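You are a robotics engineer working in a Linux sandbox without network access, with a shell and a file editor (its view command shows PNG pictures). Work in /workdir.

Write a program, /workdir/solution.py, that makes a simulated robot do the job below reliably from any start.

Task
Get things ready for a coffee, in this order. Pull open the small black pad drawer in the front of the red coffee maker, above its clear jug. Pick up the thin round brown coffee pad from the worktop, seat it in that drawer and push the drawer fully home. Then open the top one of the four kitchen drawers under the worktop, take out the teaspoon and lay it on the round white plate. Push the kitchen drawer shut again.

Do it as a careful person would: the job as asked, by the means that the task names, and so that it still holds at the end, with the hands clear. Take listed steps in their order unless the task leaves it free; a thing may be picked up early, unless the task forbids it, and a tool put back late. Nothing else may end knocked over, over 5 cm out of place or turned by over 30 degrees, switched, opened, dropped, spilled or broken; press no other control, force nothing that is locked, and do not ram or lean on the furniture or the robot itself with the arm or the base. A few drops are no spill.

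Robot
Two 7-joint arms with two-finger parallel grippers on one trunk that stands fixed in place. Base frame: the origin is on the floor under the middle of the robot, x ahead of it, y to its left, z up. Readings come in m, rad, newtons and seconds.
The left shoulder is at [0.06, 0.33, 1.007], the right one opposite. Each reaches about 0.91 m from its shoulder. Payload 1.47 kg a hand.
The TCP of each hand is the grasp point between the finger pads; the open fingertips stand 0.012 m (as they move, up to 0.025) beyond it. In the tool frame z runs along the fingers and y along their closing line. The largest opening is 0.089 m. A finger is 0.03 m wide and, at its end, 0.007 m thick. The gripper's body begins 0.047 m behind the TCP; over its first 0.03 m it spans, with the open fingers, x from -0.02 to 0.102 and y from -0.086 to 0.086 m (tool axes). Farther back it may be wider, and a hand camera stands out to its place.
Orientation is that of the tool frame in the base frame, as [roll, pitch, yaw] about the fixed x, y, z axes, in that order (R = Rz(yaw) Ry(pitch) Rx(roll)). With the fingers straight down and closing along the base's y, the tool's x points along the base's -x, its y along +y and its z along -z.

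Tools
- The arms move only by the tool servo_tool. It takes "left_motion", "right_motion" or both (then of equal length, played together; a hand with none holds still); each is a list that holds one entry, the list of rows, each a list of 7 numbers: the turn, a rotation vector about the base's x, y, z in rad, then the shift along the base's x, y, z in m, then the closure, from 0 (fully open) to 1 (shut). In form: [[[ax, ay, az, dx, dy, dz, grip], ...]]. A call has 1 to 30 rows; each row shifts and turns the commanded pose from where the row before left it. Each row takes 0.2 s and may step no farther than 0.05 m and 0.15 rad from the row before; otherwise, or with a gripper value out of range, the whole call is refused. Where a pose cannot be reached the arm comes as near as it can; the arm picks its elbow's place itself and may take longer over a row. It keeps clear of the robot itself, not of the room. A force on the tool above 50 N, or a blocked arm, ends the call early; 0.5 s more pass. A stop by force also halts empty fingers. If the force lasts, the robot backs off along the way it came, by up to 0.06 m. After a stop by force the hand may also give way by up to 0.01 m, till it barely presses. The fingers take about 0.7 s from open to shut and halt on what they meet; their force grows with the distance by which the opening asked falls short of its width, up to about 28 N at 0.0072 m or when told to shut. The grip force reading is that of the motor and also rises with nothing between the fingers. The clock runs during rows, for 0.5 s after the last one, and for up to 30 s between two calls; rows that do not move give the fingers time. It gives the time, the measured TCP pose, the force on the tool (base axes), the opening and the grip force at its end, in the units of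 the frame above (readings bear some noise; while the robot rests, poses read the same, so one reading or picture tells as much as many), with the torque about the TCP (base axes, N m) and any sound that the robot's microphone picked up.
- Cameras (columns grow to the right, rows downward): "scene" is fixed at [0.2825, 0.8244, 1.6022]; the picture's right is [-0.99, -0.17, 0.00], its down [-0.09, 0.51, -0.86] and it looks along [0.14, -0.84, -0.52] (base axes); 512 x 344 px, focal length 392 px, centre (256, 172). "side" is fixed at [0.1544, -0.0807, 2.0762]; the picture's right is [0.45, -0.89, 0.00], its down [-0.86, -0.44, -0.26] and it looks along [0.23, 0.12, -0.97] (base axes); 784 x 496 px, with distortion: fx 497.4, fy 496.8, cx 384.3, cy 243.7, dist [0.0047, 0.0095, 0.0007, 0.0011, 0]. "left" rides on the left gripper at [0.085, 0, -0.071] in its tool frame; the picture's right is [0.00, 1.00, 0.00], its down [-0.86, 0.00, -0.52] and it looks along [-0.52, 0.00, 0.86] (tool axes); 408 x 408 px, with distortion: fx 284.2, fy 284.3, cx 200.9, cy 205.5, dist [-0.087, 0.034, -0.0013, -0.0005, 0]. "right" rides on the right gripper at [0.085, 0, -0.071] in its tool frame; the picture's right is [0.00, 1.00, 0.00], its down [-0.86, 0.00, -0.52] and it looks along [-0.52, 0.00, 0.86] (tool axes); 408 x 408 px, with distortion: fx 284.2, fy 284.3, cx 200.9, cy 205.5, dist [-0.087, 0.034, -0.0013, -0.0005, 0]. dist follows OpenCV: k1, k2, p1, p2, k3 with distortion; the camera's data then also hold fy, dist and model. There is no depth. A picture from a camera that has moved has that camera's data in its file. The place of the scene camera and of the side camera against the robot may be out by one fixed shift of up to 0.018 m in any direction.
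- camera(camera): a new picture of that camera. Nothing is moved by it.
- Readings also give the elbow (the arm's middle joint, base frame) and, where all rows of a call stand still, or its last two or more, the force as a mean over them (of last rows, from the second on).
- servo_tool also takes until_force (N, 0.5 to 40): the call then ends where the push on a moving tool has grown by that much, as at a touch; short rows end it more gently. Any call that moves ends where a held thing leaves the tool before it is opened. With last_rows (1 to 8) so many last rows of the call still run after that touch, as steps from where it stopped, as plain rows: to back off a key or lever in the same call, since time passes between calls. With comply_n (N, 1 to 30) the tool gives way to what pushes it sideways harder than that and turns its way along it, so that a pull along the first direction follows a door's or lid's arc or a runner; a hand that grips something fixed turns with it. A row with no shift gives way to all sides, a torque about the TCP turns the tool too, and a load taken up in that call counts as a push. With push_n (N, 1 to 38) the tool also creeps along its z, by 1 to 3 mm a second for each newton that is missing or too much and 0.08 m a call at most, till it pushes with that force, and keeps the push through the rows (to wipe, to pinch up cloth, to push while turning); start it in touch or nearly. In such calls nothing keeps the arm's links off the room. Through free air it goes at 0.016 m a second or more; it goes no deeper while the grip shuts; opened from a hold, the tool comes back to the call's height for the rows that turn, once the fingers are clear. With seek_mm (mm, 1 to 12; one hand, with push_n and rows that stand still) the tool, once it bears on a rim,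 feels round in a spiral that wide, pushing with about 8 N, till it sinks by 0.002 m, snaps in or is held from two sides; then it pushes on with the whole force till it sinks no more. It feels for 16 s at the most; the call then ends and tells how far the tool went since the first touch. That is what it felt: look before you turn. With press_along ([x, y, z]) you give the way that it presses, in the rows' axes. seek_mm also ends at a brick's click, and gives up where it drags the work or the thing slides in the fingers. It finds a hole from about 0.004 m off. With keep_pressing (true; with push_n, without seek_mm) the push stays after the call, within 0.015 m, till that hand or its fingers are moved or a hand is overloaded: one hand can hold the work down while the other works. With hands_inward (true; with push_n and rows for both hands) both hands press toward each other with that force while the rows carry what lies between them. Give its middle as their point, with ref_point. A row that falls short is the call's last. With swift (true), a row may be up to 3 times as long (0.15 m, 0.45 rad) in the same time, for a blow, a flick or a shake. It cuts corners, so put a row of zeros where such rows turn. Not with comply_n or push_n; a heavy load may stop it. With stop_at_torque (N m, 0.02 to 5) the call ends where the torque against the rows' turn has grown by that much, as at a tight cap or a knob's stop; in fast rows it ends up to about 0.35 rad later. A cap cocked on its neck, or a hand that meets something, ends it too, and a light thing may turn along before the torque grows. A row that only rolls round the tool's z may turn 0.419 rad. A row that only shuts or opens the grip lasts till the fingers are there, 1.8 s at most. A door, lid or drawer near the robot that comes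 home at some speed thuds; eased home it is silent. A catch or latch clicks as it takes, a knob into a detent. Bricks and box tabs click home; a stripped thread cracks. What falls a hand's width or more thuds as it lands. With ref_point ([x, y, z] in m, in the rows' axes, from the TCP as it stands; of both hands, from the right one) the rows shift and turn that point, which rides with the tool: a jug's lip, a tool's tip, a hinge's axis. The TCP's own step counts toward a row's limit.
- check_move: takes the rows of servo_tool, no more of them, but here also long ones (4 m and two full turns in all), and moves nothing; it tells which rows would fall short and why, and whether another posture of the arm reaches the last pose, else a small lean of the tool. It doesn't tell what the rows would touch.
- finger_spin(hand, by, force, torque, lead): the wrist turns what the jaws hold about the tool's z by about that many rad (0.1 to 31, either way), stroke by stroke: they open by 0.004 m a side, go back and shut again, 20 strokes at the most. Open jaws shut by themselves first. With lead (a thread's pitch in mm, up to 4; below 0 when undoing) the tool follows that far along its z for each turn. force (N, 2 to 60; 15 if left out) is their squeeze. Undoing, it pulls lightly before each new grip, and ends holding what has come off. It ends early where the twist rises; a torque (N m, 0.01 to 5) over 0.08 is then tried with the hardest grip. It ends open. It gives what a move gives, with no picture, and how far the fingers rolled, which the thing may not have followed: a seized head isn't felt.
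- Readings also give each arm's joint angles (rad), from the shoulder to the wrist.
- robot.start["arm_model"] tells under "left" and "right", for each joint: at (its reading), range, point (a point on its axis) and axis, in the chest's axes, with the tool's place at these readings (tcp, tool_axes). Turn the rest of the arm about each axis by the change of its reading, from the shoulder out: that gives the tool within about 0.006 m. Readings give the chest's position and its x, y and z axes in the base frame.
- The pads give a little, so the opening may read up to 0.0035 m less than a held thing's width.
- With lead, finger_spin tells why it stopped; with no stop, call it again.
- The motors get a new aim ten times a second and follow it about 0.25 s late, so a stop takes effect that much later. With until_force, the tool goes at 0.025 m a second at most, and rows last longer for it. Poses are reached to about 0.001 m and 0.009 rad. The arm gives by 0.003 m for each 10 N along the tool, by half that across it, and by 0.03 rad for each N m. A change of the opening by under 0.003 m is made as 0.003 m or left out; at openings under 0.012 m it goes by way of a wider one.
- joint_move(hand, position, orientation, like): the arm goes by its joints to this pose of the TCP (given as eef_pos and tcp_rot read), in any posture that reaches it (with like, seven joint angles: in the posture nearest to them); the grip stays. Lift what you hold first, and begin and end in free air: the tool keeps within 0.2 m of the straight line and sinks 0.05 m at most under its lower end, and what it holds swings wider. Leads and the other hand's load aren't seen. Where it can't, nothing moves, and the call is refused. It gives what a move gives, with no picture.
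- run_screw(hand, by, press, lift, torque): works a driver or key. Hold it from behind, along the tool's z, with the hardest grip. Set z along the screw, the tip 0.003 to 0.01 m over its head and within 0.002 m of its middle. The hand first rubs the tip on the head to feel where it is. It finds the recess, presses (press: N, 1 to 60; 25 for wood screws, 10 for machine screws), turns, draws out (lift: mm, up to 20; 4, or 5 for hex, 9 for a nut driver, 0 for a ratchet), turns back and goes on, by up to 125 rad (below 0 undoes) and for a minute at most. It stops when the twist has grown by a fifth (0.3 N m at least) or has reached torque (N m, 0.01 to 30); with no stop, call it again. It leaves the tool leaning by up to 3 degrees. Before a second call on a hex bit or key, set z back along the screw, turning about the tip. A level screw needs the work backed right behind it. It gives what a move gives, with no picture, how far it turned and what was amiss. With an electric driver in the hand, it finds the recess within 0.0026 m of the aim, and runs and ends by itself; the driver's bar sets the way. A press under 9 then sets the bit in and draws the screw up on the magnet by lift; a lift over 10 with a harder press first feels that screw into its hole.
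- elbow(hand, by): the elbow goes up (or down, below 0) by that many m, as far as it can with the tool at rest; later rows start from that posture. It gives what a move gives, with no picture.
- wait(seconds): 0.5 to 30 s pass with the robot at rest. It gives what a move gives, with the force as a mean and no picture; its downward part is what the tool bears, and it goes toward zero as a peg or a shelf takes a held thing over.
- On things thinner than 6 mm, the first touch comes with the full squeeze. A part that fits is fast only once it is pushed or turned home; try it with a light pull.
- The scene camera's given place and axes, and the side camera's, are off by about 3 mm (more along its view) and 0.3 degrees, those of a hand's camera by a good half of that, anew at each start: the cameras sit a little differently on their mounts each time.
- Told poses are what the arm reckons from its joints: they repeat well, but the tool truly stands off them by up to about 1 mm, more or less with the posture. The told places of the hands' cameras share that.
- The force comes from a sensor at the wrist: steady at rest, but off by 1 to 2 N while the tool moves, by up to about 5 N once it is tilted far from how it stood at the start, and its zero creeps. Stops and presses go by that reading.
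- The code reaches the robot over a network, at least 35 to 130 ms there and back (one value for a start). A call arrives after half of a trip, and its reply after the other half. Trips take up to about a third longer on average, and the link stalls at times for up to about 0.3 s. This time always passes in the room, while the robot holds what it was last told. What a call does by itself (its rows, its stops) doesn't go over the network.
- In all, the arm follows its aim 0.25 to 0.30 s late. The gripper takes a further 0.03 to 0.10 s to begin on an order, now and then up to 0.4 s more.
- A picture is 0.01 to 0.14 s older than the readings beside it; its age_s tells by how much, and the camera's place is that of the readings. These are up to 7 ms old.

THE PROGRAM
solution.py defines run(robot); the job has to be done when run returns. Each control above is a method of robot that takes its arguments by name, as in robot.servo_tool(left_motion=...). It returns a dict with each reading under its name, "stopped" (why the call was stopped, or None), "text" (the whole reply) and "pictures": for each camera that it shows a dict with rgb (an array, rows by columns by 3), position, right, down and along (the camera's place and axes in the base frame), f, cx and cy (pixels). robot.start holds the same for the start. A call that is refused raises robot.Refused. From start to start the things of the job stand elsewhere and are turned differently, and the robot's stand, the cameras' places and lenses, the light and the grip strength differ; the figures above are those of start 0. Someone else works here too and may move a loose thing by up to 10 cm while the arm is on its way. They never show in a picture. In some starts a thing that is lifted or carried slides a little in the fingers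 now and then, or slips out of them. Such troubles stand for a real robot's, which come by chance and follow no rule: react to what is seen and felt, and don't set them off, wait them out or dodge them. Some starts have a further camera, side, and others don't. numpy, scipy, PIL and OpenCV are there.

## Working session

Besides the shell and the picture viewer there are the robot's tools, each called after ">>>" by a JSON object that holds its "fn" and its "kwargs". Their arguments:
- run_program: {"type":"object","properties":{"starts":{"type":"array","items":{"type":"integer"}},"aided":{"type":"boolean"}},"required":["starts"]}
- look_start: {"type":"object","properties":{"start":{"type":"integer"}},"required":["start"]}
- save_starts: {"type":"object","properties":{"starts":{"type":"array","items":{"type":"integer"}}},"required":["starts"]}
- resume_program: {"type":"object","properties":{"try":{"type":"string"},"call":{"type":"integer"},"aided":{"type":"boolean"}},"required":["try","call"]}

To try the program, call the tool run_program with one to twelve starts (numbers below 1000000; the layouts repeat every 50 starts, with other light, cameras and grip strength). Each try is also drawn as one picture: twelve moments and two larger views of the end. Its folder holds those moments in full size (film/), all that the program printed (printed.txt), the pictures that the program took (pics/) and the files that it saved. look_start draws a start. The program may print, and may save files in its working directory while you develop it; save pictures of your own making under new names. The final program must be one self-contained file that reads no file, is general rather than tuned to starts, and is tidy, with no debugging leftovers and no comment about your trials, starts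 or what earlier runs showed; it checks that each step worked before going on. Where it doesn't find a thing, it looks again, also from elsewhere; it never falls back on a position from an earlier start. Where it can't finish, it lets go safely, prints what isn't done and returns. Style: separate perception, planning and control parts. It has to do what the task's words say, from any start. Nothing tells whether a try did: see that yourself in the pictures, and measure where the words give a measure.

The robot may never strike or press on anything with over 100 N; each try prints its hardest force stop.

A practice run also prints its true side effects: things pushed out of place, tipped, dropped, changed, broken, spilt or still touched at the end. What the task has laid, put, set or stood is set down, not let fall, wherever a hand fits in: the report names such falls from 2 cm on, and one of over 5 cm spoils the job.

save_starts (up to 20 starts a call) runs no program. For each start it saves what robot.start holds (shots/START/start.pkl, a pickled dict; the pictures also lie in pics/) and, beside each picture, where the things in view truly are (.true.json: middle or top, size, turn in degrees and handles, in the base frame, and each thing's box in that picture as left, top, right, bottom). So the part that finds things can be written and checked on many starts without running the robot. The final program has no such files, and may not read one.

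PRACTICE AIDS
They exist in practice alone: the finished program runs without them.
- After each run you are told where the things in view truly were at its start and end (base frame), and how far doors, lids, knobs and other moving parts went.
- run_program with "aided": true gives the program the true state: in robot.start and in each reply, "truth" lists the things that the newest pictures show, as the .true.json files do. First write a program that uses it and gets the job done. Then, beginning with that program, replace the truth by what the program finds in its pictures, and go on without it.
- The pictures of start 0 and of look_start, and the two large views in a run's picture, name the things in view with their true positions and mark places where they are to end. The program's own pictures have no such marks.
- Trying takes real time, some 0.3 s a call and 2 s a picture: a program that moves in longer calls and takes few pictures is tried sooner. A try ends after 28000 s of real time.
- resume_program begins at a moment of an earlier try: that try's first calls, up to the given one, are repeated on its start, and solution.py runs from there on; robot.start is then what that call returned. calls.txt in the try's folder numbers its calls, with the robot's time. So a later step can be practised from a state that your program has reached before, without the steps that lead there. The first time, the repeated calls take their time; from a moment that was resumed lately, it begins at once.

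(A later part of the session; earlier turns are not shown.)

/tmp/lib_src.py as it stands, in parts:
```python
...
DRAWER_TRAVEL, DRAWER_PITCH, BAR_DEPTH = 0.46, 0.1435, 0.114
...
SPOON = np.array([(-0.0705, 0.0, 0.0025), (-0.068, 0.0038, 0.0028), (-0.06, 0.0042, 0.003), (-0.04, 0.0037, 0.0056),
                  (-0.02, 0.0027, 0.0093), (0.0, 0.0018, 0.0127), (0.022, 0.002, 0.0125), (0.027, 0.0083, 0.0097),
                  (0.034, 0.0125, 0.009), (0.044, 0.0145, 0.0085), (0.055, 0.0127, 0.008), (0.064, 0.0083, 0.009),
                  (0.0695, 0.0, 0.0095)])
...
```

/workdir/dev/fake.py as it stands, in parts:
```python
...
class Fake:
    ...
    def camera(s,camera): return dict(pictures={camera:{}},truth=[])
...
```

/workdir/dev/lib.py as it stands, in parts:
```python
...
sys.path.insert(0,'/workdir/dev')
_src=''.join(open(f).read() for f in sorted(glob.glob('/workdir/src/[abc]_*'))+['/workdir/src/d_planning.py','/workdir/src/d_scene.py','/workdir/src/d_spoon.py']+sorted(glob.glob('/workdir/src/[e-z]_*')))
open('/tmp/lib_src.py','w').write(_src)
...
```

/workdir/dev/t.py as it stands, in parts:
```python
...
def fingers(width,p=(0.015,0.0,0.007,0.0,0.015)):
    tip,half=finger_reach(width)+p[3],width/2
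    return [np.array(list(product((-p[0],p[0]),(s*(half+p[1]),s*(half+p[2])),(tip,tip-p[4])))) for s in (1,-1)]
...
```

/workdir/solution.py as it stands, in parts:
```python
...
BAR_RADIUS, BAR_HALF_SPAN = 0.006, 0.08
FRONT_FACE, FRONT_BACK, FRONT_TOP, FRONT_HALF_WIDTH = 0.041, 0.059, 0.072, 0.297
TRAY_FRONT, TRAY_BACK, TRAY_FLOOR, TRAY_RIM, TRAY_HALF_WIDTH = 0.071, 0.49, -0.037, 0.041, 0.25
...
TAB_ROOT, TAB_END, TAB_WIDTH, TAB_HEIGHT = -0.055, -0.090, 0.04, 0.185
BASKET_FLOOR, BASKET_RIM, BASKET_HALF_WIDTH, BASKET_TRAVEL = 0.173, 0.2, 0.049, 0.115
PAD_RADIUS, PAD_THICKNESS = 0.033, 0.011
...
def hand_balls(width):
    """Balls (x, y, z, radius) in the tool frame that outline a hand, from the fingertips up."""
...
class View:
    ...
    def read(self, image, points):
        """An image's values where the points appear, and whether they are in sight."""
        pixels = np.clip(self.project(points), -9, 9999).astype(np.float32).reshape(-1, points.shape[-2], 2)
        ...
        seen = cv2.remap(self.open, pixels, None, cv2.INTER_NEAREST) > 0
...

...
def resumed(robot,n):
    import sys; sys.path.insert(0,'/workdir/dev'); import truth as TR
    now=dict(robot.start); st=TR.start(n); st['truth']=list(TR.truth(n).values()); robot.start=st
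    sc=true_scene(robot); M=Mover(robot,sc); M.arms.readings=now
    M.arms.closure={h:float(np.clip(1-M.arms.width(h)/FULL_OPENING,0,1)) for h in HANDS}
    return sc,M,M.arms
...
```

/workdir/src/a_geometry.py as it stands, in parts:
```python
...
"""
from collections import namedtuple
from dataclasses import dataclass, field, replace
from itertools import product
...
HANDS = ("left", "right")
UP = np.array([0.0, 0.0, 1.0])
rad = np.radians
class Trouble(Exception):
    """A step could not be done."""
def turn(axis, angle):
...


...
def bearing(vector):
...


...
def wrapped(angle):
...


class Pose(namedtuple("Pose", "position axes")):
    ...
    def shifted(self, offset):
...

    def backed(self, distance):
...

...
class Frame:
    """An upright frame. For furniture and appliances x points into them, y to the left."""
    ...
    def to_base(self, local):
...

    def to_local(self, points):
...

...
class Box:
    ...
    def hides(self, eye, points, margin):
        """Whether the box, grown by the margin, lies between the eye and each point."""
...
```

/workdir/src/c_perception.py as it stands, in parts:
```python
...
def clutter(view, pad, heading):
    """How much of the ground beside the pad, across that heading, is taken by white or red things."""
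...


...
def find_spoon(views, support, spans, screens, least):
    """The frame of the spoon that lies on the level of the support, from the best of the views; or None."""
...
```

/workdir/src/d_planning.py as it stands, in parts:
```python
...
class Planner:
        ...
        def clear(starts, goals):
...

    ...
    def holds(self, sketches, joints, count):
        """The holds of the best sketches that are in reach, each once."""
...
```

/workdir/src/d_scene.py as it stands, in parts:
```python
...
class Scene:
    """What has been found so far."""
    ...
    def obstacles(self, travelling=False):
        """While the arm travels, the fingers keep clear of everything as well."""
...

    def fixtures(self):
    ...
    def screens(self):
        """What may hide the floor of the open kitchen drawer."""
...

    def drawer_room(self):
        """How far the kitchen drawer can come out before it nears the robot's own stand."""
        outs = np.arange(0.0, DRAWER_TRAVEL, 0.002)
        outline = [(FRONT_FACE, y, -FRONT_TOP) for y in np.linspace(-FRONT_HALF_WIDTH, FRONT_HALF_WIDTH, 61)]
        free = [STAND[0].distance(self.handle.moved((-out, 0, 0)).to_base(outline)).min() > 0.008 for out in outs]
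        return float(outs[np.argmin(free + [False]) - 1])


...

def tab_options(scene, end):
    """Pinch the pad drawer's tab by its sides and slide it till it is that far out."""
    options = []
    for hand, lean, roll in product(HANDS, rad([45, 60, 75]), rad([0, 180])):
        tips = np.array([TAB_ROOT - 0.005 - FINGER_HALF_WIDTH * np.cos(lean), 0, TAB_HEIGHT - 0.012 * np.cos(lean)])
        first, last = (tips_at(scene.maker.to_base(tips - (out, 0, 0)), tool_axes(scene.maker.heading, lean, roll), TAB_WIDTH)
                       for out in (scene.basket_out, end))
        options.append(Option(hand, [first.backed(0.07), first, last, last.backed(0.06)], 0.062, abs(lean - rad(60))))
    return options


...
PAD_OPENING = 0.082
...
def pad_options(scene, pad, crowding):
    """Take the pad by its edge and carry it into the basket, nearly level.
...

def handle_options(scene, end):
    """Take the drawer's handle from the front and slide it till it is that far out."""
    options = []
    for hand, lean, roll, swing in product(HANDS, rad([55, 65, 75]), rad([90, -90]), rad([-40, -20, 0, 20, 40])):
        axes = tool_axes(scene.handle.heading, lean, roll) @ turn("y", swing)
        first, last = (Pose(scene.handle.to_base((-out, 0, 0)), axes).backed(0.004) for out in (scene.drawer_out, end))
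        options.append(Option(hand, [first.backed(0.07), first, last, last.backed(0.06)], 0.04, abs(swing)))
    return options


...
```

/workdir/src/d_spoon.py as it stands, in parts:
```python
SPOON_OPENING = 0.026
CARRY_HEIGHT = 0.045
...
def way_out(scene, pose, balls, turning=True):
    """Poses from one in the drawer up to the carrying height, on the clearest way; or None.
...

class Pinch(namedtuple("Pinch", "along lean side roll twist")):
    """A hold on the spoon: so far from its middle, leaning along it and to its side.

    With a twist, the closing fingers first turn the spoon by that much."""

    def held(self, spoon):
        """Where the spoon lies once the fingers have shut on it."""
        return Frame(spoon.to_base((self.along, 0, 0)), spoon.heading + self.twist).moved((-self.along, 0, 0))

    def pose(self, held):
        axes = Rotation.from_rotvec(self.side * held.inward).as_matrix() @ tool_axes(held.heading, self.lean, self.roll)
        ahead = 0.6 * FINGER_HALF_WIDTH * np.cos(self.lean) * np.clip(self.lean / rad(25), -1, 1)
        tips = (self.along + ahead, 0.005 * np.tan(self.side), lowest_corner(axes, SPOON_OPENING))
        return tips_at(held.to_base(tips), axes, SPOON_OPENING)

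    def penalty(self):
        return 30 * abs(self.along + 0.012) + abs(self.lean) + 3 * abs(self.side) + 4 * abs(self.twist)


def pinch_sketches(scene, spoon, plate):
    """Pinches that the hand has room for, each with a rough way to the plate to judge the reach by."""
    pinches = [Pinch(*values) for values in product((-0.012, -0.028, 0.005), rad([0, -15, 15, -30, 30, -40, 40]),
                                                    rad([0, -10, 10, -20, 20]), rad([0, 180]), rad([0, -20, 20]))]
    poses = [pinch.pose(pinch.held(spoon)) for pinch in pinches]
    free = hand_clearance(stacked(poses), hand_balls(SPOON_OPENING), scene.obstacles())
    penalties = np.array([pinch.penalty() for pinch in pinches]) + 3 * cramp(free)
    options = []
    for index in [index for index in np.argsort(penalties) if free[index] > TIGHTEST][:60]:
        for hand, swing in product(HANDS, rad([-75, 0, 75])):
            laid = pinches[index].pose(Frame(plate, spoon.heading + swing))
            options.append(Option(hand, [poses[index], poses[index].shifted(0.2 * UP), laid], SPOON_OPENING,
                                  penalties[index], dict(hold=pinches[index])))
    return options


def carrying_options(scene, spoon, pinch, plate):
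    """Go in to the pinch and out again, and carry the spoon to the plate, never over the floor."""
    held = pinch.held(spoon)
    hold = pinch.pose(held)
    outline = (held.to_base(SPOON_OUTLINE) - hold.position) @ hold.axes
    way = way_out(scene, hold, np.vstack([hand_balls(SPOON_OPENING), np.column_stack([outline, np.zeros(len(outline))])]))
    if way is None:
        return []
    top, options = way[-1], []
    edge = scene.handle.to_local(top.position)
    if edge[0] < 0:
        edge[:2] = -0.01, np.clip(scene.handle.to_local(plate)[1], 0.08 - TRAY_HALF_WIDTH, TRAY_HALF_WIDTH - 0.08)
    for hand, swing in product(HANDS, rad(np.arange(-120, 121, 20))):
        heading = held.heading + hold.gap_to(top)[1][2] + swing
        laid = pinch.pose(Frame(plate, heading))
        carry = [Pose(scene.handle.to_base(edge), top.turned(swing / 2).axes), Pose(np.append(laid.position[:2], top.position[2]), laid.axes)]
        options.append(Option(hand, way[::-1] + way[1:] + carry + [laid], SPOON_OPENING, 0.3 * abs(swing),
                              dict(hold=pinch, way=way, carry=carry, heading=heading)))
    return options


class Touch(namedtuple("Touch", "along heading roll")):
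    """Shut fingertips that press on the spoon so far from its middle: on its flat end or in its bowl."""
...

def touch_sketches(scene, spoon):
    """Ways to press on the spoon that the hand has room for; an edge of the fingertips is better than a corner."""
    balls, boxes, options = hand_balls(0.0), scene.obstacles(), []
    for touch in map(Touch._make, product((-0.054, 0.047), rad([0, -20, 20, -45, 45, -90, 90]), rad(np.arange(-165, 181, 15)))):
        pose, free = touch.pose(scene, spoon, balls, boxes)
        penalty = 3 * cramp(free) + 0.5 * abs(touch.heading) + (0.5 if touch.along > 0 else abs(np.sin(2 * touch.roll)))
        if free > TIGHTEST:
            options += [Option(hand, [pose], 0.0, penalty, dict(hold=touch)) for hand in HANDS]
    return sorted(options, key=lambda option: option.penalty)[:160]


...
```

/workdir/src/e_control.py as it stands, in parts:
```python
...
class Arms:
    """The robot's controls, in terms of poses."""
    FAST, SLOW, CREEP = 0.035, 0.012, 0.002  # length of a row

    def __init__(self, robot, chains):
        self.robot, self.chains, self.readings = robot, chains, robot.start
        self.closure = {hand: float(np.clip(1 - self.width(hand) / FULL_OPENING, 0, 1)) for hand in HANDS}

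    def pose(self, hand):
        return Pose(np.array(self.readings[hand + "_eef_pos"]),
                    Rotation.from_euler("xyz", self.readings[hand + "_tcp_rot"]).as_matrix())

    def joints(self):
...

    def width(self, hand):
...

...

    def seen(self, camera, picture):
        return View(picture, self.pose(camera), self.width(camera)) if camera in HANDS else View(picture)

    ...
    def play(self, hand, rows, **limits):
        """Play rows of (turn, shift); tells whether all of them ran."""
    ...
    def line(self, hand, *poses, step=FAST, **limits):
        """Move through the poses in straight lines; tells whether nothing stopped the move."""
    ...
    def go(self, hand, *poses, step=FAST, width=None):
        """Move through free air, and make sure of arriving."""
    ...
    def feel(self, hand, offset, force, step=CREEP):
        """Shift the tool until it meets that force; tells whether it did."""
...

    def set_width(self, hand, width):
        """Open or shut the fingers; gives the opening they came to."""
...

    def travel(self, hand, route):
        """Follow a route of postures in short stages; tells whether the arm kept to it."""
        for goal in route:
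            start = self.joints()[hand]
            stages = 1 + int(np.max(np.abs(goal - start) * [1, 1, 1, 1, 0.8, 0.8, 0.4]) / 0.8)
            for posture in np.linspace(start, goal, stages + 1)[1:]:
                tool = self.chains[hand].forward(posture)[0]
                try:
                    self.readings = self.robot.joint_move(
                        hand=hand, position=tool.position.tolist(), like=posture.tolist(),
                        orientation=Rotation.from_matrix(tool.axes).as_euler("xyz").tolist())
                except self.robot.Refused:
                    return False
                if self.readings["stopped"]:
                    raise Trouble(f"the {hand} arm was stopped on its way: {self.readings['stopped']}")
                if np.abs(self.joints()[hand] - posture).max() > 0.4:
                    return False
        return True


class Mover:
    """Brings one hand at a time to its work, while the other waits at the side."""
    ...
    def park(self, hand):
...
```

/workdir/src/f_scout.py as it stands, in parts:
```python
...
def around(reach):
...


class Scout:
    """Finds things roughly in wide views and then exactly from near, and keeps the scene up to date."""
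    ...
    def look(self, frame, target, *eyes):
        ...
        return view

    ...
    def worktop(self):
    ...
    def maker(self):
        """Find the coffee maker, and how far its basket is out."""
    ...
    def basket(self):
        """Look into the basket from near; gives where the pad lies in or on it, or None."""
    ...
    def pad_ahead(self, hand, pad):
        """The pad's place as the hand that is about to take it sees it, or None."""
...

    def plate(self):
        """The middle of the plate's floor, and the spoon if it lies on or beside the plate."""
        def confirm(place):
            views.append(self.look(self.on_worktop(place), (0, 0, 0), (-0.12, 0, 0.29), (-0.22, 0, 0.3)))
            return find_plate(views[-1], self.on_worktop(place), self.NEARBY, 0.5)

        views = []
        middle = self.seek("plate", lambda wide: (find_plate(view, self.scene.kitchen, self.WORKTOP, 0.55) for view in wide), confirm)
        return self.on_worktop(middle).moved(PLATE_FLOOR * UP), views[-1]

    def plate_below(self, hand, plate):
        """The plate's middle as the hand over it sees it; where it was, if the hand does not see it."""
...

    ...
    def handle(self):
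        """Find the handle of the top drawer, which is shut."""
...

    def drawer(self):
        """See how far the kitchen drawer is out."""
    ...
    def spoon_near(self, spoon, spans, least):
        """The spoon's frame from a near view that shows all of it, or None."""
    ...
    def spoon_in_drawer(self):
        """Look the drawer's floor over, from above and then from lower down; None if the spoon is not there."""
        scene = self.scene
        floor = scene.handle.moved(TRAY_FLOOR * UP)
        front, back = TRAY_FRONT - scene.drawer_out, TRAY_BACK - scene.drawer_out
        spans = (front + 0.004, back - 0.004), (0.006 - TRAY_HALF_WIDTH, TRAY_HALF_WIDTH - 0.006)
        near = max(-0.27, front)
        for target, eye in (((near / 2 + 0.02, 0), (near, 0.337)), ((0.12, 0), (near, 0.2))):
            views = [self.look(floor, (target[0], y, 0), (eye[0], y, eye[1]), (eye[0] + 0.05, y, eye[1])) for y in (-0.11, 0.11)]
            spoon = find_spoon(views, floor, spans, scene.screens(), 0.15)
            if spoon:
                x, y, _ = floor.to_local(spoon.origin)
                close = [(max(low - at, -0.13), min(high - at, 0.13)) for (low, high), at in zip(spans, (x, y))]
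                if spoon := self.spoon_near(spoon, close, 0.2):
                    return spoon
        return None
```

```bash
cd /workdir && python3 - <<'E'
def edit(p,*pairs):
    s=open(p).read()
    for a,b in zip(pairs[::2],pairs[1::2]):
        assert s.count(a)==1,(p,a,s.count(a)); s=s.replace(a,b)
    open(p,'w').write(s)
open('/workdir/dev/ed.py','w').write('''def edit(p,*pairs):
    p='/workdir/'+p; s=open(p).read()
    for a,b in zip(pairs[::2],pairs[1::2]):
        assert s.count(a)==1,(p,a,s.count(a)); s=s.replace(a,b)
    open(p,'w').write(s)
''')
edit('src/a_geometry.py','from collections import namedtuple\n','from collections import Counter, namedtuple\nfrom contextlib import suppress\n')
edit('src/d_scene.py','''def tab_options(scene, end):''','''def clear_eyes(place, points, screens):
    """Places in the frame from which a camera looks down on the points past the screens, the steepest first."""
    eyes = [0.27 * turn("z", rad(aside)) @ turn("y", rad(elevation)) @ (-1, 0, 0)
            for elevation, aside in product((68, 55, 45, 37, 30, 24, 19), (0, -25, 25))]
    hidden = [np.any([screen.hides(place.to_base(eye), points, 0.01) for screen in screens], axis=0).sum() for eye in eyes]
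    return [eyes[index] for index in np.argsort(hidden, kind="stable")[:9]]


def tab_options(scene, end):''',
'''    def drawer_room(self):''','''    def ground_under(self, point):
        """Where a thing comes to lie that is let go at this point: on the worktop, or else in the drawer."""
        x, y, z = self.kitchen.to_local(point)
        return self.kitchen.to_base((x, y, 0 if x > 0 and z > 0 else TRAY_FLOOR - BAR_DEPTH))

    def drawer_room(self):''')
edit('src/d_spoon.py',
'''def pinch_sketches(scene, spoon, plate):
    """Pinches that the hand has room for, each with a rough way to the plate to judge the reach by."""
    pinches = [Pinch(*values) for values in product((-0.012, -0.028, 0.005), rad([0, -15, 15, -30, 30, -40, 40]),
                                                    rad([0, -10, 10, -20, 20]), rad([0, 180]), rad([0, -20, 20]))]
    poses''','''PLAIN_PINCHES = [Pinch(along, lean, 0.0, roll, 0.0)
                 for along, lean, roll in product((-0.012, -0.028, 0.005), rad([0, -15, 15, -30, 30]), rad([0, 180]))]
AWKWARD_PINCHES = [Pinch(*values) for values in product((-0.012, -0.028, 0.005), rad([0, -15, 15, -30, 30, -40, 40]),
                                                        rad([0, -10, 10, -20, 20]), rad([0, 180]), rad([0, -20, 20]))]


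def pinch_sketches(scene, spoon, plate, pinches):
    """Pinches that the hand has room for, each with a rough way to the plate to judge the reach by."""
    poses''',
'''    way = way_out(scene, hold, np.vstack([hand_balls(SPOON_OPENING), np.column_stack([outline, np.zeros(len(outline))])]))
''','''    if spoon.origin[2] < scene.handle.origin[2]:
        way = way_out(scene, hold, np.vstack([hand_balls(SPOON_OPENING), np.column_stack([outline, np.zeros(len(outline))])]))
    else:
        way = [hold.shifted(rise * UP) for rise in (0, 0.025, CARRY_HEIGHT)]
''',
'''def touch_sketches(scene, spoon):
    """Ways to press on the spoon that the hand has room for; an edge of the fingertips is better than a corner."""
    balls, boxes, options = hand_balls(0.0), scene.obstacles(), []
    for touch in map(Touch._make, product((-0.054, 0.047), rad([0, -20, 20, -45, 45, -90, 90]), rad(np.arange(-165, 181, 15)))):
''','''TOUCHES = [Touch(*values) for values in product((-0.054, 0.047), rad([0, -20, 20, -45, 45, -90, 90]), rad(np.arange(-165, 181, 15)))]


def touch_sketches(scene, spoon, plate, touches):
    """Ways to press on the spoon that the hand has room for; an edge of the fingertips is better than a corner."""
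    balls, boxes, options = hand_balls(0.0), scene.obstacles(), []
    for touch in touches:
''',
'''class Pinch(''','''def rest_of(way, pose):
    """The poses of a rising or falling way that still lie ahead of this pose."""
    sign = np.sign(way[-1].position[2] - way[0].position[2])
    return [ahead for ahead in way[:-1] if sign * (ahead.position[2] - pose.position[2]) > 0.003] + way[-1:]


class Pinch(''')
edit('src/e_control.py',
'''    def seen(self, camera, picture):''','''    def view_from(self, hand, pose):
        self.go(hand, pose)
        return self.view(hand)

    def seen(self, camera, picture):''',
'''    def travel(self, hand, route):''','''    def clamp(self, hand):
        """Shut the fingers on something that stands fast, and give way to it; gives its width."""
        before = self.force(hand)
        self.set_width(hand, 0.0)
        self.play(hand, [(np.zeros(3), self.GIVE * (self.force(hand) - before))])
        return self.width(hand)

    def holding(self, hand):
        return self.closure[hand] == 1 and self.width(hand) > 0.0012

    def rub(self, hand, poses, force):
        """Move through the poses while pressing downward with that force."""
        press = dict(push_n=force, press_along=[0, 0, -1])
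        self.play(hand, [(np.zeros(3), np.zeros(3))] * 8, **press)
        drop = (self.pose(hand).position - poses[0].position)[2] * UP
        return self.line(hand, *[pose.shifted(drop) for pose in poses[1:]], step=0.005, **press)

    def travel(self, hand, route):''',
'''    FAST, SLOW, CREEP = 0.035, 0.012, 0.002  # length of a row
''','''    FAST, SLOW, CREEP = 0.035, 0.012, 0.002  # length of a row
    GIVE = 0.00015  # how far the arm springs for each newton
''')
E
cat >> src/f_scout.py <<'E'

    def spoon(self, expected):
        """The spoon's frame: near the expected one, if that is given, or anywhere in the drawer."""
        spoon = None
        if expected and expected.origin[2] > self.scene.handle.origin[2]:
            spoon = self.spoon_near(expected, around(0.15), 0.3)
        elif expected:
            spoon = self.spoon_near(expected, self.tray_spans(expected.origin, 0.15), 0.3)
        spoon = spoon or self.spoon_in_drawer()
        if spoon is None:
            raise Trouble("the teaspoon is nowhere to be seen")
        return spoon

    def tray_spans(self, point, reach):
        """The ranges of x and y that the drawer's floor has within reach of the point."""
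        x, y, _ = self.scene.drawer().to_local(point)
        spans = (TRAY_FRONT - x, TRAY_BACK - x), (-TRAY_HALF_WIDTH - y, TRAY_HALF_WIDTH - y)
        return [(max(low + 0.005, -reach), min(high - 0.005, reach)) for low, high in spans]
E
python3 - <<'E'
import sys; sys.path.insert(0,'/workdir/dev')
from ed import edit
edit('src/f_scout.py','''        front, back = TRAY_FRONT - scene.drawer_out, TRAY_BACK - scene.drawer_out
        spans = (front + 0.004, back - 0.004), (0.006 - TRAY_HALF_WIDTH, TRAY_HALF_WIDTH - 0.006)
        near = max(-0.27, front)
        for target, eye in (((near / 2 + 0.02, 0), (near, 0.337)), ((0.12, 0), (near, 0.2))):
            views = [self.look(floor, (target[0], y, 0), (eye[0], y, eye[1]), (eye[0] + 0.05, y, eye[1])) for y in (-0.11, 0.11)]
            spoon = find_spoon(views, floor, spans, scene.screens(), 0.15)
            if spoon:
                x, y, _ = floor.to_local(spoon.origin)
                close = [(max(low - at, -0.13), min(high - at, 0.13)) for (low, high), at in zip(spans, (x, y))]
                if spoon := self.spoon_near(spoon, close, 0.2):
                    return spoon
''','''        front = max(-0.27, TRAY_FRONT - scene.drawer_out)
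        for middle, height in ((front / 2 + 0.02, 0.337), (0.12, 0.2)):
            views = [self.look(floor, (middle, y, 0), (front, y, height), (front + 0.05, y, height)) for y in (-0.11, 0.11)]
            spoon = find_spoon(views, floor, self.tray_spans(floor.origin, 1.0), scene.screens(), 0.12)
            if spoon := spoon and self.spoon_near(spoon, self.tray_spans(spoon.origin, 0.13), 0.2):
                return spoon
''','''        """The middle of the plate's floor, and the spoon if it lies on or beside the plate."""''','''        """The middle of the plate's floor, and a near view of it."""''')
E
cat > src/g_job.py <<'E'


# ======================================================================================
# The job
# ======================================================================================

Step = namedtuple("Step", "words act check attempts")
Tactic = namedtuple("Tactic", "holds sketch plan act")


class Job:
    """The steps. Each begins by looking, ends with the hand open and clear, and has a check of its own."""
    HOME = 0.006  # as near to shut as the cameras can tell

    def __init__(self, robot):
        self.scene = Scene()
        self.mover = Mover(robot, self.scene)
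        self.arms = self.mover.arms
        self.scout = Scout(self.mover, robot.start["pictures"])
        self.spoon = None
        self.failures = Counter()

    def achieve(self, step):
        for _ in range(step.attempts):
            try:
                step.act()
            except Trouble as trouble:
                print(f"Trying to {step.words}: {trouble}.")
            with suppress(Trouble):
                if step.check():
                    return True
        return False

    def begin(self, options, obstacles=None):
        option = self.mover.begin(options, obstacles)
        if option is None:
            raise Trouble("no hand has room and reach for it")
        return option

    def slide(self, options, thickness, home_forces=()):
        """Grip a part of a drawer and slide it; with home_forces, on by feel to its stop. Gives how far it came out."""
        arms, option = self.arms, self.begin(options, self.scene.fixtures())
        hand, (_, first, last, clear) = option.hand, option.poses
        way = last.position - first.position
        along = way / np.linalg.norm(way)
        try:
            if not arms.line(hand, first, step=arms.SLOW, until_force=8):
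                raise Trouble("the fingers met something on their way to the drawer")
            if abs(arms.clamp(hand) - thickness) > 0.005:
                raise Trouble("the fingers missed the drawer")
            start = arms.pose(hand)
            if not home_forces:
                arms.line(hand, start.shifted(way), step=0.007)
            for force in home_forces:
                arms.line(hand, start.shifted(way + 0.012 * along), step=0.004, until_force=force)
                if (start.position + way - arms.pose(hand).position) @ along < 0.005:
                    break
            if abs(arms.width(hand) - thickness) > 0.005:
                raise Trouble("the drawer slipped from the fingers")
            return arms.pose(hand).position - first.position
        finally:
            arms.set_width(hand, option.width)
            arms.go(hand, arms.pose(hand).shifted(clear.position - last.position))

    def set_down(self, hand, opening):
        """Lower what the hand holds till it is borne, and open the fingers."""
        if self.arms.holding(hand):
            self.arms.feel(hand, -0.3 * UP, 2.5)
        self.arms.set_width(hand, opening)

    # The coffee maker

    def open_basket(self):
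        if self.scene.kitchen is None:
            self.scout.worktop()
        self.scout.maker()
        self.slide(tab_options(self.scene, BASKET_TRAVEL - 0.002), TAB_WIDTH)

    def basket_is_open(self):
        if self.scene.maker:
            self.scout.basket()
        return self.scene.basket_out > BASKET_TRAVEL - 0.012

    def seat_pad(self):
        arms, (pad, view) = self.arms, self.scout.pad()
        option = self.begin(pad_options(self.scene, pad, lambda heading: 5 * clutter(view, pad, heading)))
        hand, (_, hold, lifted, *carry, seat) = option.hand, option.poses
        seen = self.scout.pad_ahead(hand, pad)
        if seen is None or np.linalg.norm(seen - pad) > 0.015:
            raise Trouble("the pad is no longer where it was")
        hold = hold.shifted((seen - pad) / 2)
        try:
            arms.go(hand, hold.shifted(0.05 * UP))
            arms.feel(hand, -0.06 * UP, 4, step=0.004)
            arms.go(hand, arms.pose(hand).shifted(0.0048 * UP), step=0.003)
            if abs(arms.set_width(hand, 0.0) - 2 * PAD_RADIUS) > 0.008:
                raise Trouble("the fingers missed the pad")
            if not (arms.line(hand, lifted, step=0.015) and arms.line(hand, *carry, step=0.025) and arms.holding(hand)):
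                self.scout.last_seen["coffee pad"] = arms.pose(hand).position
                raise Trouble("the pad did not get to the drawer")
            arms.go(hand, carry[-1])
            arms.feel(hand, seat.position - arms.pose(hand).position, 3, step=0.004)
            arms.set_width(hand, 2 * PAD_RADIUS + 0.007)
            arms.set_width(hand, 2 * PAD_RADIUS - 0.002)
        except Trouble:
            self.set_down(hand, PAD_OPENING)
            raise
        finally:
            arms.go(hand, arms.pose(hand).shifted(0.04 * UP), step=0.01)

    def pad_is_seated(self):
        pad = self.scout.basket()
        return pad is not None and np.linalg.norm(self.scene.basket().to_local(pad)[:2]) < 0.009

    def shut_basket(self):
        self.slide(tab_options(self.scene, 0.0), TAB_WIDTH, home_forces=(9, 14, 20))
        self.scene.basket_out = 0.0

    def basket_is_shut(self):
        self.scout.maker()
        return self.scene.basket_out < self.HOME

    # The kitchen drawer

    def slide_drawer(self, options, thickness, end, home_forces=()):
        scene = self.scene
        try:
            scene.drawer_out -= self.slide(options(scene, end), thickness, home_forces) @ scene.handle.inward
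        except Trouble:
            self.scout.drawer()
            raise

    def open_drawer(self):
        """Pull the handle till there is room to take the drawer's front from above, then that."""
        scene = self.scene
        if scene.handle is None:
            self.scout.handle()
        end = min(scene.drawer_room(), WIDE_OPEN)
        if scene.drawer_out < RIM_FREE - 0.02:
            self.slide_drawer(handle_options, 2 * BAR_RADIUS, RIM_FREE if end > RIM_FREE + 0.055 else end)
        if not self.drawer_is_open():
            self.slide_drawer(rim_options, FRONT_BACK - FRONT_FACE, end)

    def drawer_is_open(self):
        return self.scene.handle is not None and self.scene.drawer_out > min(self.scene.drawer_room(), WIDE_OPEN) - 0.015

    def shut_drawer(self):
        if self.scene.drawer_out > RIM_FREE + 0.055:
            self.slide_drawer(rim_options, FRONT_BACK - FRONT_FACE, RIM_FREE)
        self.slide_drawer(handle_options, 2 * BAR_RADIUS, 0.0, home_forces=(28, 40))

    def drawer_is_shut(self):
        self.scout.drawer()
        return self.scene.drawer_out < self.HOME

    # The teaspoon

    def lay_spoon(self):
        """Pinch the spoon and carry it to the plate; where the hand has no room for that, draw it nearer first."""
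        self.plate, _ = self.scout.plate()
        self.spoon = self.scout.spoon(self.spoon)
        tactics = [Tactic(PLAIN_PINCHES, pinch_sketches, carrying_options, self.carry_spoon),
                   Tactic(TOUCHES, touch_sketches, dragging_options, self.drag_spoon),
                   Tactic(AWKWARD_PINCHES, pinch_sketches, carrying_options, self.carry_spoon)]
        for rank, tactic in sorted(enumerate(tactics), key=lambda entry: entry[0] + 0.6 * self.failures[entry[0]]):
            sketches = tactic.sketch(self.scene, self.spoon, self.plate.origin, [hold for hold in tactic.holds if not self.failures[hold]])
            for hold in self.mover.planner.holds(sketches, self.arms.joints(), 12):
                if option := self.mover.begin(tactic.plan(self.scene, self.spoon, hold, self.plate.origin)):
                    self.failures.update([rank, hold])
                    return tactic.act(option)
        raise Trouble("no hand has room to get at the teaspoon")

    def descend(self, hand, way):
        """Go down the way until the fingertips touch."""
        if not self.arms.line(hand, *rest_of(way[:0:-1], self.arms.pose(hand)), step=0.005, until_force=7):
            raise Trouble("the hand met something on its way down")
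        self.arms.feel(hand, way[0].backed(-0.008).position - self.arms.pose(hand).position, 3)

    def ascend(self, hand, way):
        return self.arms.line(hand, *rest_of(way[1:], self.arms.pose(hand)), step=0.005, until_force=8)

    def drag_spoon(self, option):
        hand, way, stroke = option.hand, option.notes["way"], option.notes["stroke"]
        try:
            self.descend(hand, way)
            way = option.notes["back"]
            self.arms.rub(hand, stroke, 4)
            self.spoon = Frame(self.spoon.origin + (stroke[-1].position - stroke[0].position) * (1, 1, 0), self.spoon.heading)
        finally:
            self.ascend(hand, way)

    def carry_spoon(self, option):
        arms, hand, way, carry = self.arms, option.hand, option.notes["way"], option.notes["carry"]
        try:
            self.descend(hand, way)
            if option.notes["hold"].side:
                arms.set_width(hand, 0.013)
                arms.feel(hand, -0.008 * UP, 3)
            arms.set_width(hand, 0.0)
            if not arms.holding(hand):
                raise Trouble("the fingers missed the teaspoon")
            if not (self.ascend(hand, way) and arms.holding(hand)):
                raise Trouble("the teaspoon did not come up")
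        except Trouble:
            if arms.holding(hand):
                self.descend(hand, way)
            arms.set_width(hand, SPOON_OPENING)
            self.ascend(hand, way)
            raise
        try:
            if not (arms.line(hand, *carry, step=0.025) and arms.holding(hand)):
                raise Trouble("the teaspoon did not get to the plate")
            moved = self.scout.plate_below(hand, self.plate.origin) - self.plate.origin
            if np.linalg.norm(moved) > 0.02:
                arms.go(hand, carry[-1].shifted(moved), step=0.025)
        finally:
            self.spoon = Frame(self.scene.ground_under(arms.pose(hand).position), option.notes["heading"])
            above = arms.pose(hand)
            self.set_down(hand, SPOON_OPENING)
            arms.go(hand, above.shifted(0.02 * UP))

    def spoon_is_on_plate(self):
        if self.spoon is None or self.spoon.origin[2] < self.scene.handle.origin[2]:
            return False
        plate, view = self.scout.plate()
        spoon = find_spoon([view], plate, around(0.115), [], 0.4)
        return spoon is not None and np.linalg.norm(plate.to_local(spoon.origin)) < 0.035

    def carry_out(self):
        """Do the steps in their order; gives the words of those that are not done."""
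        errands = [(Step("pull open the pad drawer", self.open_basket, self.basket_is_open, 3),
                    Step("seat the coffee pad in its drawer", self.seat_pad, self.pad_is_seated, 6),
                    Step("push the pad drawer home", self.shut_basket, self.basket_is_shut, 3)),
                   (Step("open the top kitchen drawer", self.open_drawer, self.drawer_is_open, 4),
                    Step("lay the teaspoon on the plate", self.lay_spoon, self.spoon_is_on_plate, 10),
                    Step("push the kitchen drawer shut", self.shut_drawer, self.drawer_is_shut, 3))]
        undone = []
        for opening, *rest in errands:
            if undone or not self.achieve(opening):
                undone += [opening, *rest]
            else:
                undone += [step for step in rest if not self.achieve(step)]
        for hand in HANDS if self.scene.kitchen else ():
            with suppress(Trouble):
                self.mover.park(hand)
        return [step.words for step in undone]


def run(robot):
    undone = Job(robot).carry_out()
    print("Not done: " + "; ".join(undone) + "." if undone else "The pad is in the coffee maker and the teaspoon is on the plate.")
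E
python3 - <<'E'
import sys; sys.path.insert(0,'/workdir/dev')
from ed import edit
edit('src/d_scene.py','''def handle_options(scene, end):''','''RIM_FREE = 0.145  # from so far out on, a hand gets at the drawer's front from above
WIDE_OPEN = 0.42


def handle_options(scene, end):''')
E
cat > dev/build.sh <<'E'
#!/bin/bash
cd /workdir; cat src/a_* src/b_* src/c_* src/d_planning.py src/d_scene.py src/d_spoon.py src/e_* src/f_* src/g_* "$@" > solution.py; python3 -m py_compile solution.py
E
cat > dev/hooks2.py <<'E'
# ---- development hooks
import pickle, time, sys, traceback
TRUTH=dict(); COUNT=[0]; JOB=[None]; SAVE=[True]
def log(*a):
    with open('log.txt','a') as f: print(*a,file=f)
def _caller():
    f=sys._getframe(2); names=[]
    while f and len(names)<12:
        names.append(f.f_code.co_name); f=f.f_back
    for n in names:
        if n not in('view','look','confirm','<listcomp>','seek','view_from','places','_w','<lambda>','<genexpr>'): return n.replace('_','')
    return 'x'
def _view(self,camera):
    rep=self.robot.camera(camera=camera); p=rep['pictures'][camera]
    for x in rep.get('truth',[]): TRUTH[x['name']]=x
    COUNT[0]+=1
    v=self.seen(camera,p); q=dict(p); q['rgb']=cv2.imencode('.png',p['rgb'])[1]; name='%02d_%s.pkl'%(COUNT[0],_caller())
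    pickle.dump((q,list(TRUTH.values()),{k:v for k,v in self.readings.items() if k not in('pictures','arm_model','text','truth')},camera,[x['name'] for x in rep.get('truth',[])]),open(name,'wb'))
    log('   view',name,camera); return v
Arms.view=_view
def _wrap(cls,name,after):
    f=getattr(cls,name)
    def _w(self,*a,**k):
        try: r=f(self,*a,**k)
        except Trouble as e:
            log('  !',name,e); raise
        try: after(self,r,*a,**k)
        except Exception as e: log('  (hook',name,repr(e),')')
        return r
    setattr(cls,name,_w)
mm=lambda v: np.round(1000*np.asarray(v,float)).astype(int).tolist()
def _play(self,r,hand,rows,**k):
    l=self.readings; who=sys._getframe(2).f_code.co_name
    if who=='line': who=sys._getframe(4).f_code.co_name if sys._getframe(3).f_code.co_name=='_w' else sys._getframe(3).f_code.co_name
    if who=='go' and not l['stopped']: return
    snd=[x for x in l.get('text','').split('\n') if any(w in x.lower() for w in('sound','heard','click','thud'))]
    st=l['stopped'] or ''
    log('    ',who,hand[0],'t',l['t'],'p',mm(l[hand+'_eef_pos']),'F',l[hand+'_ft_force'],'w',l[hand+'_width'],'FELT' if 'as much as was asked' in st else st[:110],*snd)
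_wrap(Arms,'play',_play)
def _true_maker():
    b=TRUTH['coffee maker pad drawer']; return Frame(np.array(b['handles'][0]),bearing(-np.array(b['axis']))).moved((0.073+b['now'],0,-0.185)),b['now']
def _maker(self,r):
    m,now=_true_maker(); s=self.scene
    log('  MAKER err',mm(m.to_local(s.maker.origin)),round(np.degrees(wrapped(s.maker.heading-m.heading)),1),'out',mm(s.basket_out),'true',mm(now),'pad',None if r is None else mm(s.basket().to_local(r)), 'truepad',mm(m.moved((-now,0,BASKET_FLOOR)).to_local(TRUTH['coffee pad']['centre'])),TRUTH['coffee pad']['tilt'])
_wrap(Scout,'maker',_maker); _wrap(Scout,'basket',_maker)
_wrap(Scout,'pad',lambda s,r: log('  PAD err',mm(r[0]-TRUTH['coffee pad']['centre']),'at',mm(s.scene.kitchen.to_local(r[0]))))
_wrap(Scout,'pad_ahead',lambda s,r,*a: log('  PADAHEAD err',None if r is None else mm(r-TRUTH['coffee pad']['centre'])))
_wrap(Scout,'plate',lambda s,r: log('  PLATE err',mm(r[0].origin-TRUTH['plate 2h']['top'])))
_wrap(Scout,'plate_below',lambda s,r,*a: log('  PLATEBELOW err',mm(r-TRUTH['plate 2h']['top']),TRUTH['teaspoon']['tilt']))
def _handle(self,r):
    d=TRUTH['top cooker side unit drawer']; h=Frame(np.array(d['handles'][0]),bearing(-np.array(d['axis']))); s=self.scene
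    log('  HANDLE err',mm(h.to_local(s.drawer().origin)),round(np.degrees(wrapped(s.handle.heading-h.heading)),1),'out',mm(s.drawer_out),'true',mm(d['now']),'room',mm(s.drawer_room()))
_wrap(Scout,'handle',_handle); _wrap(Scout,'drawer',_handle)
def spoon_text(sc):
    t=TRUTH['teaspoon']; return f"spoon {mm(sc.handle.to_local(t['centre']))} yaw {round(np.degrees(wrapped(rad(t['yaw'])-sc.handle.heading)))} tilt {t['tilt']}"
def _spoon(self,r,*a):
    t=TRUTH['teaspoon']; T=Frame(np.array(t['centre']),rad(t['yaw']))
    log('  SPOON err',None if r is None else (mm(T.to_local(r.origin)),round(np.degrees(wrapped(r.heading-T.heading)))),spoon_text(self.scene),'out',mm(self.scene.drawer_out))
_wrap(Scout,'spoon_near',_spoon)
def _begin(self,o,options,*a):
    if o is None: log('  NOPLAN',sys._getframe(2).f_code.co_name,len(options))
    elif o.notes: log('  PLAN',o.hand,type(o.notes['hold']).__name__,np.round(o.notes['hold'],3).tolist(),'cpu',round(time.process_time()-T0[0]))
_wrap(Mover,'begin',_begin)
_achieve=Job.achieve; T0=[0]
def _a(self,step):
    n=[0]
    def act():
        n[0]+=1; log('STEP',step.words,n[0],'t',self.arms.readings['t']); step.act()
    def check():
        r=step.check(); log('CHECK',r); return r
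    return _achieve(self,Step(step.words,act,check,step.attempts))
Job.achieve=_a
_print=print
def run(robot):
    T0[0]=time.process_time(); TRUTH.clear()
    for x in robot.start.get('truth',[]): TRUTH[x['name']]=x
    job=JOB[0]=Job(robot); undone=job.carry_out(); log('END',undone,'cpu',round(time.process_time()-T0[0]))
    print('undone',undone)
E
dev/build.sh dev/hooks2.py; wc solution.py; python3 --version
```

```text
 1839 10243 94364 solution.py
Python 3.13.15
```

>>> {"fn": "run_program", "kwargs": {"starts": [0,14], "aided": true}}

```text
start 0: the program ran to its end; ended at 317 s after 197 calls; force stops 0; side effects: none; picture: runs/017_start0/film.png
truly, at the start (base frame, m): coffee maker pad drawer middle [0.764, -0.05, 1.09], slid to -0.0 (shut 0.0, open 0.115); coffee pad middle [0.543, 0.052, 0.915], turned 78.0 degrees; coffee basket top [0.775, -0.05, 1.083], turned -90.0 degrees; top cooker side unit drawer middle [0.725, 0.143, 0.778], slid to 0.0 (shut 0.0, open 0.475); plate 2h top [0.577, -0.176, 0.915], turned 1.0 degrees
truly, at the end (base frame, m): coffee maker pad drawer middle [0.766, -0.048, 1.09], slid to 0.0001 (shut 0.0, open 0.115); coffee pad middle [0.777, -0.048, 1.089], turned 78.0 degrees; coffee basket top [0.777, -0.048, 1.083], turned -91.0 degrees; top cooker side unit drawer middle [0.725, 0.143, 0.778], slid to 0.0 (shut 0.0, open 0.475); teaspoon middle [0.575, -0.175, 0.926], turned -64.0 degrees; plate 2h top [0.577, -0.176, 0.915], turned 1.0 degrees
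truly, parts that move: coffee maker pad drawer slides from 0 (shut) to 115 (open) mm: -0 at the start, -0 to 110.6 on the way, 0.1 at the end; top cooker side unit drawer slides from 0 (shut) to 475 (open) mm: 0 at the start, 0 to 348.1 on the way, 0 at the end; coffee maker switch turns from -10 (shut) to 10 (open) degrees: -10 at the start, -10 to -10 on the way, -10 at the end; coffee maker socket switch turns from -10 (shut) to 10 (open) degrees: 10 at the start, 10 to 10 on the way, 10 at the end; toaster browning dial turns from 0 (shut) to 250 (open) degrees: 100 at the start, 100 to 100 on the way, 100 at the end; second cooker side unit drawer slides from 0 (shut) to 475 (open) mm: 0 at the start, 0 to 0 on the way, 0 at the end; toaster lever slides from 0 (shut) to 76 (open) mm: -0 at the start, -0 to -0 on the way, -0 at the end; third cooker side unit drawer slides from 0 (shut) to 475 (open) mm: 0 at the start, 0 to 0 on the way, 0 at the end
undone []

start 14: the program ran to its end; ended at 322 s after 201 calls; force stops 0; side effects: none; picture: runs/017_start14/film.png
truly, at the start (base frame, m): coffee maker pad drawer middle [0.714, 0.0, 1.09], slid to -0.0 (shut 0.0, open 0.115); coffee pad middle [0.474, 0.103, 0.915], turned -69.0 degrees; coffee basket top [0.725, 0.0, 1.083], turned -90.0 degrees; top cooker side unit drawer middle [0.675, 0.193, 0.778], slid to 0.0 (shut 0.0, open 0.475); plate 2h top [0.515, -0.163, 0.915], turned -98.0 degrees; plate middle [0.515, -0.163, 0.921], turned -98.0 degrees
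truly, at the end (base frame, m): coffee maker pad drawer middle [0.715, 0.001, 1.09], slid to 0.0003 (shut 0.0, open 0.115); coffee pad middle [0.727, -0.002, 1.089], turned -69.0 degrees; coffee basket top [0.726, 0.001, 1.083], turned -90.0 degrees; top cooker side unit drawer middle [0.675, 0.193, 0.778], slid to 0.0 (shut 0.0, open 0.475); teaspoon middle [0.508, -0.163, 0.926], turned 44.0 degrees; plate 2h top [0.515, -0.163, 0.915], turned -98.0 degrees
truly, parts that move: coffee maker pad drawer slides from 0 (shut) to 115 (open) mm: -0 at the start, -0 to 110.2 on the way, 0.3 at the end; top cooker side unit drawer slides from 0 (shut) to 475 (open) mm: 0 at the start, 0 to 300.1 on the way, 0 at the end; coffee maker switch turns from -10 (shut) to 10 (open) degrees: -10 at the start, -10 to -10 on the way, -10 at the end; coffee maker socket switch turns from -10 (shut) to 10 (open) degrees: 10 at the start, 10 to 10 on the way, 10 at the end; toaster browning dial turns from 0 (shut) to 250 (open) degrees: 100 at the start, 100 to 100 on the way, 100 at the end; second cooker side unit drawer slides from 0 (shut) to 475 (open) mm: 0 at the start, 0 to 0 on the way, 0 at the end; toaster lever slides from 0 (shut) to 76 (open) mm: -0 at the start, -0 to -0 on the way, -0 at the end; third cooker side unit drawer slides from 0 (shut) to 475 (open) mm: 0 at the start, 0 to 0 on the way, 0 at the end
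undone []
```

```bash
cd /workdir && ls src runs | tail -12 && grep -v "   view" runs/017_start0/log.txt | cut -c1-150; grep -E "err|!|NOPLAN|END" runs/017_start14/log.txt | cut -c1-150
```

```text
017_start14

src:
a_geometry.py
b_shapes.py
c_perception.py
d_planning.py
d_scene.py
d_spoon.py
e_control.py
f_scout.py
g_job.py
STEP pull open the pad drawer 1 t 0.0
  MAKER err [-2, 2, 1] -0.0 out 0 true 0 pad None truepad [-232, 102, -168] 0
     set_width r t 22.6 p [624, -48, 1136] F [0.7, 0.8, -3.2] w 0.0619 
     slide r t 27.0 p [685, -49, 1102] F [0.6, 0.9, -3.0] w 0.0619 
     set_width r t 28.5 p [685, -50, 1102] F [-0.2, -1.4, -2.9] w 0.0399 
     clamp r t 29.4 p [685, -50, 1102] F [1.3, -0.8, -3.0] w 0.0399 
     slide r t 33.5 p [574, -49, 1102] F [3.9, -0.6, -3.3] w 0.0399 
     set_width r t 34.5 p [572, -49, 1101] F [0.6, 0.8, -2.9] w 0.0623 
     set_width r t 42.4 p [559, -48, 1184] F [0.7, 1.0, -3.3] w 0.0889 
  MAKER err [-1, -1, 1] -0.0 out 109 true 111 pad None truepad [-121, 101, -168] 0
CHECK True
STEP seat the coffee pad in its drawer 1 t 43.2
  PAD err [0, -1, -4] at [64, 47, 0]
     set_width r t 58.7 p [546, 51, 1015] F [0.1, 0.0, -1.1] w 0.0821 
  PLAN right tuple [-0.001, 0.436, 3.142] cpu 16
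  PADAHEAD err [1, -1, -4]
     feel r t 64.7 p [546, 51, 930] F [-0.3, -0.2, -0.2] w 0.0821 FELT
     set_width r t 67.5 p [546, 52, 934] F [-0.1, 0.3, -1.1] w 0.0657 
     seat_pad r t 69.3 p [546, 51, 1015] F [0.0, 0.1, -1.3] w 0.0657 
     seat_pad r t 72.6 p [667, -50, 1156] F [-0.5, 0.5, -0.6] w 0.0657 
     feel r t 75.7 p [668, -50, 1124] F [0.2, -0.1, -1.1] w 0.0657 
     set_width r t 76.8 p [667, -50, 1123] F [0.0, 0.0, -0.9] w 0.0733 
     set_width r t 77.8 p [667, -50, 1123] F [0.2, 0.2, -0.8] w 0.0638 
     set_width r t 83.9 p [558, -50, 1184] F [0.6, 0.6, -3.5] w 0.0889 
  MAKER err [-1, -1, 1] -0.0 out 109 true 111 pad [0, 0, 173] truepad [0, 1, 6] 0
CHECK True
STEP push the pad drawer home 1 t 84.8
     set_width r t 87.7 p [516, -50, 1137] F [0.4, 0.8, -3.1] w 0.0619 
     slide r t 92.0 p [576, -50, 1101] F [0.4, 0.8, -2.9] w 0.0619 
     set_width r t 93.8 p [576, -50, 1101] F [0.0, 2.1, -3.1] w 0.0399 
     clamp r t 94.6 p [576, -50, 1101] F [0.6, 2.6, -3.1] w 0.0399 
     slide r t 101.7 p [689, -48, 1101] F [-1.7, 1.8, -2.9] w 0.0399 FELT heard: thud
     set_width r t 102.7 p [690, -50, 1101] F [0.5, 0.8, -2.9] w 0.0623 
     set_width r t 107.1 p [478, -108, 1162] F [1.0, 0.8, -4.3] w 0.0889 
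  MAKER err [-2, -1, 1] 0.1 out 0 true 0 pad None truepad [0, 1, 6] 0
CHECK True
STEP open the top kitchen drawer 1 t 111.0
  HANDLE err [1, -1, 0] -0.1 out 0 true 0 room 350
     set_width r t 127.0 p [408, 142, 815] F [0.6, 0.9, -3.8] w 0.0403 
     slide r t 131.3 p [475, 142, 797] F [0.7, 0.9, -3.7] w 0.0403 
     set_width r t 132.5 p [475, 143, 796] F [0.4, 1.1, -4.1] w 0.011 
     clamp r t 133.4 p [475, 143, 796] F [0.1, 1.2, -3.7] w 0.011 
     slide r t 138.2 p [330, 143, 796] F [1.6, 3.3, -3.9] w 0.011 
     set_width r t 139.5 p [330, 142, 797] F [0.8, 0.9, -3.8] w 0.0395 
     set_width r t 151.1 p [384, 82, 954] F [-0.1, -0.1, 0.0] w 0.0448 
     slide r t 155.8 p [384, 82, 873] F [-0.1, -0.3, 0.2] w 0.0448 
     set_width r t 157.0 p [383, 82, 873] F [-1.5, -1.0, 0.5] w 0.0179 
     clamp r t 157.9 p [383, 82, 873] F [-1.5, -0.9, 0.6] w 0.0179 
     slide r t 164.5 p [179, 82, 873] F [0.2, 1.2, 0.0] w 0.0179 
     set_width r t 165.8 p [180, 82, 873] F [-0.1, -0.2, -0.1] w 0.0448 
CHECK True
STEP lay the teaspoon on the plate 1 t 167.2
     set_width r t 173.1 p [466, -152, 1092] F [-0.2, 1.2, -2.9] w 0.0889 
  PLATE err [-1, 0, 0]
  SPOON err ([2, 2, -8], 1) spoon [-50, -118, -29] yaw -64 tilt 0 out 350
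     set_width r t 201.8 p [408, 38, 977] F [-0.3, 0.5, -0.6] w 0.0255 
  PLAN right Pinch [-0.012, 0.262, 0.0, 0.0, 0.0] cpu 29
     descend r t 211.6 p [424, 37, 802] F [-0.1, 0.6, -0.8] w 0.0255 
     feel r t 214.2 p [426, 34, 788] F [-0.2, 0.5, -0.4] w 0.0255 FELT
     set_width r t 215.6 p [426, 35, 788] F [-0.4, 0.6, -0.8] w 0.0072 
     ascend r t 225.3 p [407, 38, 978] F [0.0, 0.6, -1.2] w 0.0072 
     carry_spoon r t 228.2 p [570, -164, 978] F [-0.4, 0.5, -0.7] w 0.0072 
  PLATEBELOW err [4, 5, 0] 3
     feel r t 232.3 p [570, -165, 950] F [-0.3, 0.5, -0.9] w 0.0072 FELT
     set_width r t 233.3 p [571, -165, 950] F [-0.2, 0.6, -0.7] w 0.0258 
     set_width r t 239.0 p [530, -177, 1117] F [0.1, -0.2, 0.1] w 0.0885 
  PLATE err [-1, 2, 0]
CHECK True
STEP push the kitchen drawer shut 1 t 239.8
     set_width r t 247.2 p [179, 82, 954] F [0.2, -0.1, 0.0] w 0.0452 
     slide r t 252.7 p [180, 83, 874] F [0.0, -0.2, 0.0] w 0.0452 
     set_width r t 253.9 p [180, 83, 874] F [-0.3, 0.1, 0.1] w 0.0179 
     clamp r t 254.8 p [180, 83, 874] F [-0.4, -0.1, 0.6] w 0.0179 
     slide r t 262.2 p [384, 82, 874] F [0.6, 0.3, -0.3] w 0.0179 
     set_width r t 263.4 p [383, 82, 874] F [0.0, -0.2, -0.1] w 0.0448 
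     set_width r t 276.6 p [263, 142, 816] F [1.1, 1.1, -4.0] w 0.0395 
     slide r t 281.0 p [330, 142, 797] F [1.0, 0.9, -4.0] w 0.0395 
     set_width r t 282.2 p [330, 142, 797] F [0.2, 1.0, -3.8] w 0.011 
     clamp r t 283.1 p [330, 142, 797] F [0.7, 2.0, -3.9] w 0.011 
     slide r t 292.3 p [474, 142, 797] F [-18.8, -10.7, 3.7] w 0.011  heard: click
     set_width r t 294.2 p [474, 142, 796] F [0.9, 0.9, -3.9] w 0.0395 
     set_width r t 304.3 p [433, 141, 993] F [0.2, -0.1, 0.2] w 0.0889 
  HANDLE err [1, -1, 0] -0.1 out 0 true 0 room 350
CHECK True
END [] cpu 37
  MAKER err [-3, -1, -1] 0.0 out 0 true 0 pad None truepad [-251, 103, -168] 0
  MAKER err [-3, -2, -1] 0.0 out 105 true 110 pad None truepad [-141, 103, -168] 0
  PAD err [2, -2, -5] at [48, 91, 0]
  PADAHEAD err [1, -3, -5]
  MAKER err [-3, -2, -1] 0.0 out 105 true 110 pad [1, -3, 173] truepad [0, -3, 6] 0
  MAKER err [-2, -2, 1] -0.1 out 0 true 0 pad None truepad [1, -3, 6] 0
  HANDLE err [3, -1, -1] -0.1 out 0 true 0 room 302
  PLATE err [-3, 0, -1]
  SPOON err ([2, -1, -9], -2) spoon [-156, -93, -28] yaw 43 tilt 18 out 303
  PLATEBELOW err [4, 4, -1] 18
  PLATE err [-3, 0, -1]
  HANDLE err [-1, -1, -1] -0.1 out 4 true 0 room 302
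END [] cpu 39
```

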